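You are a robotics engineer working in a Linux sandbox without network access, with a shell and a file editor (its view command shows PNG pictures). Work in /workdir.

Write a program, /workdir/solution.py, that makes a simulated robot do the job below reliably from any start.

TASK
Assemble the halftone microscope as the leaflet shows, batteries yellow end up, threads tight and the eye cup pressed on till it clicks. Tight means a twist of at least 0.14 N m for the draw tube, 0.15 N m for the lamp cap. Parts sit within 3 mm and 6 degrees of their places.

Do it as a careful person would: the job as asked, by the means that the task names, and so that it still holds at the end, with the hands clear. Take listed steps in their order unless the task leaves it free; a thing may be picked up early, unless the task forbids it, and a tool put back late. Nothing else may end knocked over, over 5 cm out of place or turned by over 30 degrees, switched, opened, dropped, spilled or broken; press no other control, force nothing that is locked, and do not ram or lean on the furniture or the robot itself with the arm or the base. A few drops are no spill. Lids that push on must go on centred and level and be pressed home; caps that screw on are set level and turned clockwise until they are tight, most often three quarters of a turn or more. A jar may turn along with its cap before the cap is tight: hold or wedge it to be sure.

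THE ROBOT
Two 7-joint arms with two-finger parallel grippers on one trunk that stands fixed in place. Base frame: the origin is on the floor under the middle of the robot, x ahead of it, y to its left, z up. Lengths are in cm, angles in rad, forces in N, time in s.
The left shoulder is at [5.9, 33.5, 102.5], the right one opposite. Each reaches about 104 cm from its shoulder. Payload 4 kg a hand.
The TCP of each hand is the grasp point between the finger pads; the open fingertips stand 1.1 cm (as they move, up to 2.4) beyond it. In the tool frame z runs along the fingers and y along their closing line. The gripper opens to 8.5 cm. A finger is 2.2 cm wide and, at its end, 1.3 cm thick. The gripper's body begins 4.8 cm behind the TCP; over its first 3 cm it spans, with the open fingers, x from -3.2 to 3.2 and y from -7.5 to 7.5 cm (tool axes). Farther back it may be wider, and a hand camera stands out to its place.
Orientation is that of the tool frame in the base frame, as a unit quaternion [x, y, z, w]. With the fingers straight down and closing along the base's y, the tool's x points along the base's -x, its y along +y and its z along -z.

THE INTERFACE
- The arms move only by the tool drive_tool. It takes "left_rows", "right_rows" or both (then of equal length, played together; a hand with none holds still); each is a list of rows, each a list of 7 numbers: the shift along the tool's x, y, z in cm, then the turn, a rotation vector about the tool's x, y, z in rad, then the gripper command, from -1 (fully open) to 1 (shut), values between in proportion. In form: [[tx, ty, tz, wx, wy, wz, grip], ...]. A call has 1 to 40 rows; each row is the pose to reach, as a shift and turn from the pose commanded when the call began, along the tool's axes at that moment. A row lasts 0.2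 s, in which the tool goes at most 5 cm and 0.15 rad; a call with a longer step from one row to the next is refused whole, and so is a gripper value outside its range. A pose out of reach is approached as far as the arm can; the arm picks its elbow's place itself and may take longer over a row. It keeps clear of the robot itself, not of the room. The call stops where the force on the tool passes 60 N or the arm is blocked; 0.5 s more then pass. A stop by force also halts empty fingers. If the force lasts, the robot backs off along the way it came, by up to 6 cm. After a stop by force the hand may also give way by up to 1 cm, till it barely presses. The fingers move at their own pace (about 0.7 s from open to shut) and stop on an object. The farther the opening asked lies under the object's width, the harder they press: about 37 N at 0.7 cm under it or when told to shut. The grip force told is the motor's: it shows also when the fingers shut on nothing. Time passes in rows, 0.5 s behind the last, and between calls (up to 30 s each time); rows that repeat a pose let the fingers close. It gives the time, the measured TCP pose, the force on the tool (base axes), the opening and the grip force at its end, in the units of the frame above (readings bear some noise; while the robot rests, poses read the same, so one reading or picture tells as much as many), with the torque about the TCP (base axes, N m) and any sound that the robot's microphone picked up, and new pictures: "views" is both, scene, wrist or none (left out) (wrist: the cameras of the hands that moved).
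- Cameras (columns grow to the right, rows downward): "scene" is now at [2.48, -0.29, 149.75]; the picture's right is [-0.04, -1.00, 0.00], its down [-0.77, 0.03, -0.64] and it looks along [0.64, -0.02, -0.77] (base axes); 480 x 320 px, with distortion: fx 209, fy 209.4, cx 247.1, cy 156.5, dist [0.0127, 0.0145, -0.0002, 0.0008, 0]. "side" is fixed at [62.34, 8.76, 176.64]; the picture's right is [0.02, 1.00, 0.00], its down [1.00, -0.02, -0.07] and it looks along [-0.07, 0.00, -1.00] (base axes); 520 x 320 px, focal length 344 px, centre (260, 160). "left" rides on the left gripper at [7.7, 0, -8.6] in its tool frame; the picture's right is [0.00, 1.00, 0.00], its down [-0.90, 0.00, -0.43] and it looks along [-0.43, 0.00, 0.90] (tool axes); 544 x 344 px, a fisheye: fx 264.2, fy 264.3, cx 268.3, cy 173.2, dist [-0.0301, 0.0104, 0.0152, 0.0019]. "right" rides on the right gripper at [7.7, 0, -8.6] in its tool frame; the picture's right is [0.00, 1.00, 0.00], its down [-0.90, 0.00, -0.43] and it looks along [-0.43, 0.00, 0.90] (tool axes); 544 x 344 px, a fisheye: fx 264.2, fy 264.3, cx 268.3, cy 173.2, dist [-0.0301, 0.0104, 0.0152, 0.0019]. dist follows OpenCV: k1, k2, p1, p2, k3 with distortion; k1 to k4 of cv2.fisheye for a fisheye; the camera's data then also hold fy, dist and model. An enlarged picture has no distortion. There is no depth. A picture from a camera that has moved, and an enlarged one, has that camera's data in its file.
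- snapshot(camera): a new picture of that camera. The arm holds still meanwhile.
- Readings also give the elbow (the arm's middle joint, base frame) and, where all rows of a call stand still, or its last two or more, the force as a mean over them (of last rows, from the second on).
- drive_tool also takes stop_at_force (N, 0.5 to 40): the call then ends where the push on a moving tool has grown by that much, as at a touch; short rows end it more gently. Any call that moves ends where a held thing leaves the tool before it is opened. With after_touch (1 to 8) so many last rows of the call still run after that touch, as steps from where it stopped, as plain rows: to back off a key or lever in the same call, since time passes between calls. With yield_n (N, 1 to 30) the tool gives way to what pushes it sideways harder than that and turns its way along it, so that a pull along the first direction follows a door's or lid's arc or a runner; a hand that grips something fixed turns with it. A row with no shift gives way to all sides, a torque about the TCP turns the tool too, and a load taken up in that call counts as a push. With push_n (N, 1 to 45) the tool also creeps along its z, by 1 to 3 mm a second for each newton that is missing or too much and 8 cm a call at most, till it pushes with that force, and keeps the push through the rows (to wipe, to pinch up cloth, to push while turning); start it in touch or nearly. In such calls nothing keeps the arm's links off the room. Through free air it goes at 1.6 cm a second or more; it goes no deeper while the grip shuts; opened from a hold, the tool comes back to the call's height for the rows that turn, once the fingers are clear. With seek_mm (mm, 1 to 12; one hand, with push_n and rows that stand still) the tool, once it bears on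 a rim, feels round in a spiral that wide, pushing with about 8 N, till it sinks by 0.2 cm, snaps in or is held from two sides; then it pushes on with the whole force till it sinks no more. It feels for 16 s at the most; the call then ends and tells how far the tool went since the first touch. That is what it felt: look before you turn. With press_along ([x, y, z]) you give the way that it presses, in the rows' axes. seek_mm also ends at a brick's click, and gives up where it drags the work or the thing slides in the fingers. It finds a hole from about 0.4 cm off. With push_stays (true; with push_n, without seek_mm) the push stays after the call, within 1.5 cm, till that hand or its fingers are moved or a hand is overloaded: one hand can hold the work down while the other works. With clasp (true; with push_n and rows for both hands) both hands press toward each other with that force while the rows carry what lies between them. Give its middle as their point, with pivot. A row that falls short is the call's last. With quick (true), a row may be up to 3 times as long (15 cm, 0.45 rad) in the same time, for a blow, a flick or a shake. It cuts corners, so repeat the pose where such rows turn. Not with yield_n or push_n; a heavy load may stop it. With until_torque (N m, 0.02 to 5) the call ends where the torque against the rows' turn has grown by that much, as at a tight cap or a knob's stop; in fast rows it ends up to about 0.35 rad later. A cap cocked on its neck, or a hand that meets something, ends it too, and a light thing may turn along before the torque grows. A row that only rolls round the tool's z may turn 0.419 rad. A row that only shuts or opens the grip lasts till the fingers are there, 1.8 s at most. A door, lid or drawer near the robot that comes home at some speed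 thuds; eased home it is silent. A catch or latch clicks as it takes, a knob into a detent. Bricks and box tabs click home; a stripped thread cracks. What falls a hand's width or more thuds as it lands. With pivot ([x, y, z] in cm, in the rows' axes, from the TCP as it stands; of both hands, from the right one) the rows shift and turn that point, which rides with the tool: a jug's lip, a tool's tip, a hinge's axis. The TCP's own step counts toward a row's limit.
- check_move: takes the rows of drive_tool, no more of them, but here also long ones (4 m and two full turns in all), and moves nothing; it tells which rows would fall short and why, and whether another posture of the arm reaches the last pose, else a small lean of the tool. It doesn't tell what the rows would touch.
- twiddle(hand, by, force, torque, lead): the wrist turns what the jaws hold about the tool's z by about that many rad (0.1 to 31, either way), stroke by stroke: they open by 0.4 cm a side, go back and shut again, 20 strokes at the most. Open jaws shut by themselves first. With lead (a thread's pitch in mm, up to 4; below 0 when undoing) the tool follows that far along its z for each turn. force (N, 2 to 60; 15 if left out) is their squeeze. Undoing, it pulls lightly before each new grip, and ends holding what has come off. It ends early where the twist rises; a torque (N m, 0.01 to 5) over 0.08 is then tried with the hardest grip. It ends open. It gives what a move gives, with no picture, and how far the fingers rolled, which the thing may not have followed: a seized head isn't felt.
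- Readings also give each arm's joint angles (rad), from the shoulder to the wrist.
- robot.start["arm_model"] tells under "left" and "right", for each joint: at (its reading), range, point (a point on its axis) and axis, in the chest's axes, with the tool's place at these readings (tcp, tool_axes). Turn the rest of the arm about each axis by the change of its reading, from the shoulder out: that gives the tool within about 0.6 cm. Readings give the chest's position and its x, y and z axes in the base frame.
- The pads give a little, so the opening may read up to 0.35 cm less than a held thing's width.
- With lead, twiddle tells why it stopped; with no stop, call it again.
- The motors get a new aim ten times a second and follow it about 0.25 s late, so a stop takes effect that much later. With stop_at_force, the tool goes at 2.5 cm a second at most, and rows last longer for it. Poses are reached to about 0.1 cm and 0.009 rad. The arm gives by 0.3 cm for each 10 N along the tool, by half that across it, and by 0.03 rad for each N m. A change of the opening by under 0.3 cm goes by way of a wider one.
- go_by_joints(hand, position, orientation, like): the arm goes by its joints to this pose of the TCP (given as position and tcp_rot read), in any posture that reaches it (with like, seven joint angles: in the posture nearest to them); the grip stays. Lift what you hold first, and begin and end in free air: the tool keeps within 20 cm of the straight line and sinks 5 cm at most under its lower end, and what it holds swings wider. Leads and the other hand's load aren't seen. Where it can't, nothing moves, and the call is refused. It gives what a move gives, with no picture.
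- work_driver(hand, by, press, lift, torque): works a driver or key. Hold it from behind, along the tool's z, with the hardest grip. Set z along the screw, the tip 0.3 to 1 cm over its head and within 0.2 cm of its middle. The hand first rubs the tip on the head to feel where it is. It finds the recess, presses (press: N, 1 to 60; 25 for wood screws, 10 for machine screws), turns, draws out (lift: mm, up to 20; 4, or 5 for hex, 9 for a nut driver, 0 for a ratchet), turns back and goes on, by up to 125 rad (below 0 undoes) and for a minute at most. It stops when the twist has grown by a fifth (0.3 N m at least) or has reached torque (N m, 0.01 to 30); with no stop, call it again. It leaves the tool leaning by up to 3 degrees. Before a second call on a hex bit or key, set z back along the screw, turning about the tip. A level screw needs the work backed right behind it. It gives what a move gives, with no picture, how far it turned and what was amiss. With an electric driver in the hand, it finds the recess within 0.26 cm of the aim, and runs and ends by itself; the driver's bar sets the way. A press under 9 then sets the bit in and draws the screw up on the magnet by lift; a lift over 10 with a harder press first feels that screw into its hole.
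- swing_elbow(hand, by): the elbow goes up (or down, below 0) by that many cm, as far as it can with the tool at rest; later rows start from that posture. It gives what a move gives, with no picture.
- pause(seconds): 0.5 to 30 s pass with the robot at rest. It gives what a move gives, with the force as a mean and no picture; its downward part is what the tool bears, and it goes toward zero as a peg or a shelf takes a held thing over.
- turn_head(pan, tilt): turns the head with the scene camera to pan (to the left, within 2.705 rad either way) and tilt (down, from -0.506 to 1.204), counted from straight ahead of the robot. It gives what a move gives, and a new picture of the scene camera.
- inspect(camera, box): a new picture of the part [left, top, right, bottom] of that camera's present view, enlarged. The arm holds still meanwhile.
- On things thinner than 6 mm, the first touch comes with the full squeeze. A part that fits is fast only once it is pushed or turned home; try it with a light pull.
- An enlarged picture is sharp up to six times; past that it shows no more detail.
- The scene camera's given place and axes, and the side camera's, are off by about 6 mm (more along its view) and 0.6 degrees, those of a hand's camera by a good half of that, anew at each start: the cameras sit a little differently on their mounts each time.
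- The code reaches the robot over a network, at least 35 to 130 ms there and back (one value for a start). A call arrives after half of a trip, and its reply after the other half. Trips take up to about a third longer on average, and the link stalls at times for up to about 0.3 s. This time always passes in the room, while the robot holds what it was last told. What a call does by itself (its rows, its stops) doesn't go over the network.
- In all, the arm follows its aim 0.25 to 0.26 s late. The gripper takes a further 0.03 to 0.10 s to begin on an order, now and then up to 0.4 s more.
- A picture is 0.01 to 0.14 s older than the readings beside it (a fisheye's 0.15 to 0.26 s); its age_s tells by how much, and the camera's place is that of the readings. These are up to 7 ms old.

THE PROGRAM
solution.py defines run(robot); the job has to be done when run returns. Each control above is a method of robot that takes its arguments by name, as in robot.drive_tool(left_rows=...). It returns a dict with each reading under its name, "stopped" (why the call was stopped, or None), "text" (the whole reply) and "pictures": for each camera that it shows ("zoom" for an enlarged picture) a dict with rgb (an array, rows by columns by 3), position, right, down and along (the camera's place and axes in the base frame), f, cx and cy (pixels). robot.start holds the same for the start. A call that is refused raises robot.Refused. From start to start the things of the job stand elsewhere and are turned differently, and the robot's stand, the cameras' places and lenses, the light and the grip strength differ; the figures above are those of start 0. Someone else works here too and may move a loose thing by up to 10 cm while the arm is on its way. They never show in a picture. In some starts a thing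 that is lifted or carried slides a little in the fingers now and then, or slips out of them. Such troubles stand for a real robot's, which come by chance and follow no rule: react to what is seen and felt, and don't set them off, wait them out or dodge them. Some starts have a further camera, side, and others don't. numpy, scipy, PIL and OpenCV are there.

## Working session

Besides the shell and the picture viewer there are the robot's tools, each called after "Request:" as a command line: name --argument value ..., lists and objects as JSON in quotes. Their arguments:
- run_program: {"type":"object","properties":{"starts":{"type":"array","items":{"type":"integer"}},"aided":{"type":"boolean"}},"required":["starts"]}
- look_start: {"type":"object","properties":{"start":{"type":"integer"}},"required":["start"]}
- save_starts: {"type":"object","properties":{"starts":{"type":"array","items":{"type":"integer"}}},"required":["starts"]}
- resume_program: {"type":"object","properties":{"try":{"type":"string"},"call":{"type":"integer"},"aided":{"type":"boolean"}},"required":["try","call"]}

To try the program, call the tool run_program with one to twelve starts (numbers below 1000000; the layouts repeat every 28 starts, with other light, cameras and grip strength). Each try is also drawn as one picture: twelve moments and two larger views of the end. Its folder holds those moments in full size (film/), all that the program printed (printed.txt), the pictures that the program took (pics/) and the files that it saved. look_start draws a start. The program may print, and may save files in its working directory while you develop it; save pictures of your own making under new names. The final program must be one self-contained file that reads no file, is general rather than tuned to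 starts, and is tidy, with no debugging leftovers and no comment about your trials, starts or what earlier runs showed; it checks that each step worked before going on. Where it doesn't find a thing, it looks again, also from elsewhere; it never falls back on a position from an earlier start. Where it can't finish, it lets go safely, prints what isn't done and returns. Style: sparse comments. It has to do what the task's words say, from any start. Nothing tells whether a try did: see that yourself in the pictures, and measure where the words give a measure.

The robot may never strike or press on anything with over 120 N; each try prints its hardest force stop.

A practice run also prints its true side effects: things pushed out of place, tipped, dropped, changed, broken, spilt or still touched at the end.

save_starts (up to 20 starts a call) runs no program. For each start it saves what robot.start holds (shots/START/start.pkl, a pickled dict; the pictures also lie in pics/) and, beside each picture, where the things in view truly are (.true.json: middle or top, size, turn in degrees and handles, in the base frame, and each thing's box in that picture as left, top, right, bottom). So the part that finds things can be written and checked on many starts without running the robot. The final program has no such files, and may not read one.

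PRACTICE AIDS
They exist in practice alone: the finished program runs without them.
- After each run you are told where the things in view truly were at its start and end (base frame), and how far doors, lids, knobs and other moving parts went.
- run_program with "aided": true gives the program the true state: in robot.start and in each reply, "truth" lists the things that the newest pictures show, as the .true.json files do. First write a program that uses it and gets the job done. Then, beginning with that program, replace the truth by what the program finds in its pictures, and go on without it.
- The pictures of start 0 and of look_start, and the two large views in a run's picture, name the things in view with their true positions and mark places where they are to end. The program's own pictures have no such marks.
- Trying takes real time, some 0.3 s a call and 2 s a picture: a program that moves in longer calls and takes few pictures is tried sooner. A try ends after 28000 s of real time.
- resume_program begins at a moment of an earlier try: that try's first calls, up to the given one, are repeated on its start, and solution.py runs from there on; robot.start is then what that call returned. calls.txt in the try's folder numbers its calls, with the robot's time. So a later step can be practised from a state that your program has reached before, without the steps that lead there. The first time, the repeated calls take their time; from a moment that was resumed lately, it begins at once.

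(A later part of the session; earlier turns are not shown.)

Request:
run_program --starts '[2,3,4,5,7,9,14,43]'

```text
start 2: the program ran to its end; ended at 1234 s after 730 calls; force stops 0; side effects: none; picture: runs/024_start2/film.png
truly, at the start (base frame, cm): microscope stand middle [57.7, -14.3, 79.8], turned 79.0 degrees; objective lens middle [68.0, -8.8, 74.7], turned 170.0 degrees; spacer ring middle [61.4, -3.5, 74.7], turned 123.0 degrees; scale ring middle [48.1, 30.4, 75.6], turned -58.0 degrees; eyepiece middle [55.4, 20.9, 76.9], turned 34.0 degrees; lamp battery middle [74.0, 24.9, 76.5], turned 105.0 degrees; lamp battery middle [52.1, 1.8, 77.4], turned -24.0 degrees; draw tube middle [69.5, 7.8, 76.8], turned 74.0 degrees; eye cup middle [67.6, -18.8, 75.0], turned -29.0 degrees; lamp cap middle [58.8, -26.0, 75.0], turned -44.0 degrees; microscope parts board middle [57.4, 15.0, 75.5], turned -93.0 degrees; leaflet middle [91.6, 10.2, 87.3], turned -83.0 degrees
truly, at the end (base frame, cm): microscope stand middle [57.7, -14.3, 79.8], turned 79.0 degrees; objective lens middle [57.2, -17.0, 78.3], turned 162.0 degrees; spacer ring middle [57.2, -17.0, 79.7], turned 163.0 degrees; scale ring middle [57.2, -17.0, 81.1], turned -131.0 degrees; eyepiece middle [57.2, -17.0, 85.6], turned 0.0 degrees; lamp battery middle [58.5, -10.2, 78.3], turned 62.0 degrees; lamp battery middle [58.5, -10.1, 83.3], turned -31.0 degrees; draw tube middle [57.2, -17.0, 83.2], turned -126.0 degrees; eye cup middle [57.2, -17.0, 87.9], turned 76.0 degrees; lamp cap middle [58.5, -10.2, 85.8], turned -57.0 degrees
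truly, parts that move: plate cleaner flip lid turns from 0 (shut) to 140 (open) degrees: 125 at the start, 125 to 125 on the way, 125 at the end
1234 end: loose 0, grip 20.8, 1 1 1 0.32 1 1 1 1 0.21, real 1204 s cpu 191

start 3: the program ran to its end; ended at 1372 s after 792 calls; force stops 0; side effects: none; picture: runs/024_start3/film.png
truly, at the start (base frame, cm): microscope stand middle [69.2, -24.3, 79.8], turned -81.0 degrees; objective lens middle [71.2, 12.6, 75.6], turned 69.0 degrees; spacer ring middle [68.1, -13.1, 74.7], turned 121.0 degrees; scale ring middle [58.7, -3.3, 74.7], turned 39.0 degrees; eyepiece middle [81.8, 11.8, 76.0], turned 47.0 degrees; lamp battery middle [63.8, 28.3, 77.4], turned -35.0 degrees; lamp battery middle [68.6, 24.2, 77.4], turned -179.0 degrees; draw tube middle [58.5, 33.7, 76.4], turned -19.0 degrees; eye cup middle [64.8, -2.4, 75.5], turned 166.0 degrees; lamp cap middle [71.5, 38.6, 75.0], turned 107.0 degrees; microscope parts board middle [69.0, 14.0, 75.5], turned -90.0 degrees
truly, at the end (base frame, cm): microscope stand middle [69.3, -24.2, 79.8], turned -82.0 degrees; objective lens middle [68.9, -21.5, 78.3], turned 41.0 degrees; spacer ring middle [68.9, -21.4, 79.7], turned 142.0 degrees; scale ring middle [68.9, -21.5, 81.1], turned 135.0 degrees; eyepiece middle [68.9, -21.4, 85.6], turned -58.0 degrees; lamp battery middle [69.9, -28.4, 83.3], turned -89.0 degrees; lamp battery middle [69.9, -28.4, 78.3], turned 120.0 degrees; draw tube middle [68.9, -21.5, 83.2], turned 108.0 degrees; eye cup middle [68.9, -21.4, 87.9], turned -139.0 degrees; lamp cap middle [69.9, -28.4, 85.8], turned -49.0 degrees
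 194 ** objective lens: the left hand was stopped: stopped in row 9 (left hand): the held thing left the tool; the commanded pose is now the measured one
1372 end: loose 0, grip 37.8, 1 1 1 0.52 1 1 1 1 0.27, real 1326 s cpu 249

start 4: the program ran to its end; ended at 1196 s after 702 calls; force stops 0; side effects: none; picture: runs/024_start4/film.png
truly, at the start (base frame, cm): microscope stand middle [60.2, -41.6, 79.8], turned 50.0 degrees; objective lens middle [48.8, -18.4, 74.7], turned -34.0 degrees; spacer ring middle [57.6, -22.9, 74.7], turned -80.0 degrees; scale ring middle [54.6, 6.8, 75.6], turned 89.0 degrees; eyepiece middle [62.7, -18.2, 76.0], turned -37.0 degrees; lamp battery middle [71.5, -6.4, 76.5], turned 51.0 degrees; lamp battery middle [71.0, -24.6, 76.5], turned -57.0 degrees; draw tube middle [76.8, -30.9, 76.4], turned -42.0 degrees; eye cup middle [47.6, 4.1, 75.6], turned 162.0 degrees; lamp cap middle [47.1, -13.3, 75.5], turned 162.0 degrees; microscope parts board middle [59.0, -1.0, 75.5], turned -90.0 degrees
truly, at the end (base frame, cm): microscope stand middle [60.3, -41.5, 79.8], turned 50.0 degrees; objective lens middle [58.5, -43.6, 78.3], turned -20.0 degrees; spacer ring middle [58.5, -43.7, 79.7], turned -70.0 degrees; scale ring middle [58.5, -43.7, 81.1], turned 15.0 degrees; eyepiece middle [58.5, -43.7, 85.6], turned 2.0 degrees; lamp battery middle [62.9, -38.3, 83.3], turned 170.0 degrees; lamp battery middle [62.9, -38.3, 78.3], turned -64.0 degrees; draw tube middle [58.5, -43.7, 83.2], turned -115.0 degrees; eye cup middle [58.5, -43.7, 87.9], turned 107.0 degrees; lamp cap middle [63.0, -38.3, 85.8], turned -144.0 degrees
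truly, parts that move: plate cleaner flip lid turns from 0 (shut) to 140 (open) degrees: 125 at the start, 125 to 125 on the way, 125 at the end
 283 ** scale ring: the fingers missed the scale ring
 293 identify [54.57  6.8  75.54] 0.03 True
 293 ** scale ring: the scale ring is not where it was
 412   seat scale ring False 0.16 None None home no truth
1196 end: loose 0, grip 30.5, 1 1 1 0.43 1 1 1 1 0.26, real 1208 s cpu 217

start 5: the program ran to its end; ended at 1367 s after 789 calls; force stops 0; side effects: none; picture: runs/024_start5/film.png
truly, at the start (base frame, cm): microscope stand middle [62.1, -42.2, 79.8], turned 158.0 degrees; objective lens middle [56.8, 22.6, 74.7], turned -90.0 degrees; spacer ring middle [66.4, -28.1, 74.7], turned -84.0 degrees; scale ring middle [77.0, -23.9, 74.7], turned 161.0 degrees; eyepiece middle [77.6, -3.6, 76.0], turned 60.0 degrees; lamp battery middle [53.3, 14.8, 76.5], turned -122.0 degrees; lamp battery middle [62.3, -13.6, 77.4], turned 166.0 degrees; draw tube middle [76.6, 8.7, 76.4], turned -88.0 degrees; eye cup middle [69.0, 14.8, 75.6], turned -168.0 degrees; lamp cap middle [56.3, -24.9, 75.0], turned 88.0 degrees
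truly, at the end (base frame, cm): microscope stand middle [62.1, -42.1, 79.8], turned 158.0 degrees; objective lens middle [64.7, -43.2, 78.3], turned -161.0 degrees; spacer ring middle [64.7, -43.1, 79.7], turned -100.0 degrees; scale ring middle [64.7, -43.1, 81.1], turned 142.0 degrees; eyepiece middle [64.7, -43.1, 85.6], turned 28.0 degrees; lamp battery middle [58.2, -40.6, 78.3], turned -178.0 degrees; lamp battery middle [58.2, -40.6, 83.3], turned 136.0 degrees; draw tube middle [64.7, -43.2, 83.2], turned 54.0 degrees; eye cup middle [64.7, -43.1, 87.9], turned 59.0 degrees; lamp cap middle [58.2, -40.6, 85.8], turned -169.0 degrees
truly, parts that move: plate cleaner flip lid turns from 0 (shut) to 140 (open) degrees: 125 at the start, 125 to 125 on the way, 125 at the end
 494 ** draw tube: the draw tube has been moved
 501 identify [60.04  4.63 77.26] 0.03 True
 501 ** draw tube: the draw tube is not where it was
 622   seat draw tube False 0.14 None None home no truth
1366 end: loose 0, grip 20.4, 1 1 1 0.27 1 1 1 1 0.27, real 1337 s cpu 250

start 7: the program ran to its end; ended at 1274 s after 721 calls; force stops 0; side effects: none; picture: runs/024_start7/film.png
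truly, at the start (base frame, cm): microscope stand middle [64.8, -13.1, 79.8], turned 69.0 degrees; objective lens middle [69.3, 36.1, 74.7], turned 41.0 degrees; spacer ring middle [74.5, 0.3, 74.7], turned -67.0 degrees; scale ring middle [55.3, 31.3, 74.7], turned 103.0 degrees; eyepiece middle [55.7, 14.0, 76.9], turned 45.0 degrees; lamp battery middle [51.4, -0.9, 77.4], turned 166.0 degrees; lamp battery middle [51.7, 19.7, 77.4], turned -107.0 degrees; draw tube middle [74.9, 25.9, 76.4], turned -56.0 degrees; eye cup middle [69.1, 18.1, 75.5], turned 116.0 degrees; lamp cap middle [48.4, -15.8, 75.0], turned -141.0 degrees; microscope parts board middle [57.2, 13.2, 75.5], turned -87.0 degrees
truly, at the end (base frame, cm): microscope stand middle [64.8, -13.0, 79.8], turned 69.0 degrees; objective lens middle [63.8, -15.6, 78.3], turned -63.0 degrees; spacer ring middle [63.8, -15.6, 79.7], turned -115.0 degrees; scale ring middle [63.8, -15.6, 81.1], turned -22.0 degrees; eyepiece middle [63.8, -15.6, 85.6], turned 19.0 degrees; lamp battery middle [66.4, -9.1, 78.3], turned 140.0 degrees; lamp battery middle [66.4, -9.1, 83.3], turned -138.0 degrees; draw tube middle [63.8, -15.6, 83.2], turned 78.0 degrees; eye cup middle [63.8, -15.6, 87.9], turned -27.0 degrees; lamp cap middle [66.4, -9.1, 85.8], turned -55.0 degrees
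truly, parts that move: plate cleaner flip lid turns from 0 (shut) to 140 (open) degrees: 125 at the start, 125 to 125 on the way, 125 at the end
1274 end: loose 0, grip 30.9, 1 1 1 0.40 1 1 1 1 0.27, real 1252 s cpu 202

start 9: the program ran to its end; ended at 1358 s after 741 calls; force stops 0; side effects: none; picture: runs/024_start9/film.png
truly, at the start (base frame, cm): microscope stand middle [64.4, -39.0, 79.8], turned 40.0 degrees; objective lens middle [78.7, 12.0, 74.7], turned 70.0 degrees; spacer ring middle [63.6, -26.5, 74.7], turned 56.0 degrees; scale ring middle [52.8, -8.8, 75.2], turned -165.0 degrees; eyepiece middle [54.8, 22.2, 76.0], turned -112.0 degrees; lamp battery middle [60.4, 9.6, 77.4], turned -175.0 degrees; lamp battery middle [73.6, -13.8, 76.5], turned -31.0 degrees; draw tube middle [56.3, -24.7, 76.4], turned 22.0 degrees; eye cup middle [56.8, 1.9, 75.9], turned 161.0 degrees; lamp cap middle [54.5, 17.2, 75.9], turned -166.0 degrees
truly, at the end (base frame, cm): microscope stand middle [64.4, -39.0, 79.8], turned 40.0 degrees; objective lens middle [62.3, -40.8, 78.3], turned -56.0 degrees; spacer ring middle [62.3, -40.9, 79.7], turned 11.0 degrees; scale ring middle [62.3, -40.9, 81.1], turned 95.0 degrees; eyepiece middle [62.3, -40.8, 85.6], turned 161.0 degrees; lamp battery middle [67.7, -36.3, 78.3], turned 155.0 degrees; lamp battery middle [67.7, -36.4, 83.3], turned -56.0 degrees; draw tube middle [62.3, -40.8, 83.2], turned -179.0 degrees; eye cup middle [62.3, -40.8, 87.9], turned 103.0 degrees; lamp cap middle [67.6, -36.3, 85.8], turned -142.0 degrees
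 228 ** objective lens: the fingers missed the objective lens
 242 identify [78.73 11.99 74.63] 0.02 True
 242 ** objective lens: the objective lens is not where it was
 366   seat objective lens False 0.22 None None home no truth
1358 end: loose 0, grip 29.9, 1 1 1 0.44 1 1 1 1 0.26, real 1286 s cpu 222

start 14: the program ran to its end; ended at 1446 s after 818 calls; force stops 0; side effects: none; picture: runs/024_start14/film.png
truly, at the start (base frame, cm): microscope stand middle [66.9, -28.8, 79.8], turned 13.0 degrees; objective lens middle [75.4, -4.8, 74.7], turned 177.0 degrees; spacer ring middle [54.8, -22.8, 74.7], turned 93.0 degrees; scale ring middle [56.8, 20.5, 75.6], turned 162.0 degrees; eyepiece middle [74.2, 9.9, 75.4], turned -87.0 degrees; lamp battery middle [66.3, -7.0, 76.5], turned 112.0 degrees; lamp battery middle [59.9, 27.5, 76.5], turned -13.0 degrees; draw tube middle [65.0, -14.0, 76.4], turned 71.0 degrees; eye cup middle [51.3, 30.7, 75.0], turned -87.0 degrees; lamp cap middle [49.3, -24.4, 75.0], turned -113.0 degrees; microscope parts board middle [59.0, 9.0, 75.5], turned -90.0 degrees
truly, at the end (base frame, cm): microscope stand middle [67.0, -28.7, 79.8], turned 13.0 degrees; objective lens middle [64.2, -29.4, 78.3], turned 168.0 degrees; spacer ring middle [64.3, -29.3, 79.7], turned 76.0 degrees; scale ring middle [64.2, -29.3, 81.1], turned 126.0 degrees; eyepiece middle [64.3, -29.3, 85.6], turned -53.0 degrees; lamp battery middle [71.1, -27.8, 78.3], turned 155.0 degrees; lamp battery middle [71.1, -27.8, 83.3], turned -78.0 degrees; draw tube middle [64.2, -29.4, 83.2], turned -82.0 degrees; eye cup middle [64.3, -29.3, 87.9], turned -146.0 degrees; lamp cap middle [71.1, -27.8, 85.8], turned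 27.0 degrees
truly, parts that move: plate cleaner flip lid turns from 0 (shut) to 140 (open) degrees: 125 at the start, 125 to 125 on the way, 125 at the end
 463 ** draw tube: the fingers missed the draw tube
 473 identify [ 65.04 -13.99  76.4 ] 0.04 True
 473 ** draw tube: the draw tube is not where it was
 592   seat draw tube False 0.15 None None home no truth
1446 end: loose 0, grip 38.8, 1 1 1 0.39 1 1 1 1 0.27, real 1375 s cpu 265

start 43: the program ran to its end; ended at 806 s after 451 calls; force stops 0; side effects: ms eyepiece is still touched; picture: runs/024_start43/film.png
truly, at the start (base frame, cm): microscope stand middle [74.1, -26.5, 79.8], turned -121.0 degrees; objective lens middle [58.8, 22.1, 75.6], turned 161.0 degrees; spacer ring middle [61.9, -14.2, 74.7], turned -53.0 degrees; scale ring middle [78.2, -7.9, 74.7], turned -160.0 degrees; eyepiece middle [66.0, 20.2, 76.9], turned -14.0 degrees; lamp battery middle [74.7, 25.7, 76.5], turned 12.0 degrees; lamp battery middle [63.0, 4.8, 77.4], turned 144.0 degrees; draw tube middle [81.6, 11.8, 76.4], turned 110.0 degrees; eye cup middle [60.3, -3.1, 75.9], turned 163.0 degrees; lamp cap middle [60.2, 10.3, 75.9], turned -16.0 degrees; microscope parts board middle [69.0, 9.0, 75.5], turned -90.0 degrees
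truly, at the end (base frame, cm): microscope stand middle [71.0, -27.4, 79.8], turned -120.0 degrees; objective lens middle [72.4, -25.0, 78.3], turned -151.0 degrees; spacer ring middle [72.3, -25.1, 79.7], turned -91.0 degrees; scale ring middle [72.4, -25.0, 81.1], turned 132.0 degrees; eyepiece middle [38.1, 52.6, 101.6], turned 13.0 degrees; lamp battery middle [74.7, 25.7, 76.5], turned 12.0 degrees; lamp battery middle [62.8, 4.8, 77.4], turned 145.0 degrees; draw tube middle [72.3, -25.0, 83.2], turned -86.0 degrees; eye cup middle [60.1, -3.2, 75.9], turned 163.0 degrees; lamp cap middle [60.0, 10.2, 75.9], turned -16.0 degrees
truly, parts that move: plate cleaner flip lid turns from 0 (shut) to 140 (open) degrees: 125 at the start, 125 to 125 on the way, 125 at the end
 789 ** eyepiece: there is no place for the eyepiece
 790 ** eyepiece: there is no place for the eyepiece
 791 ** eyepiece: there is no place for the eyepiece
 793 ** eyepiece: there is no place for the eyepiece
 794 ** eyepiece: there is no place for the eyepiece
 795 ** eyepiece: there is no place for the eyepiece
 796 ** eyepiece: there is no place for the eyepiece
 798 ** eyepiece: there is no place for the eyepiece
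 799 ** eyepiece: there is no place for the eyepiece
 800 ** eyepiece: there is no place for the eyepiece
 800 ** Not done: eyepiece, eye cup, first battery, second battery, lamp cap
 802 ** While clearing away: there is no place for the eyepiece
 806 end: loose 5, grip 31.7, 1 1 1 0.38, real 841 s cpu 141
```

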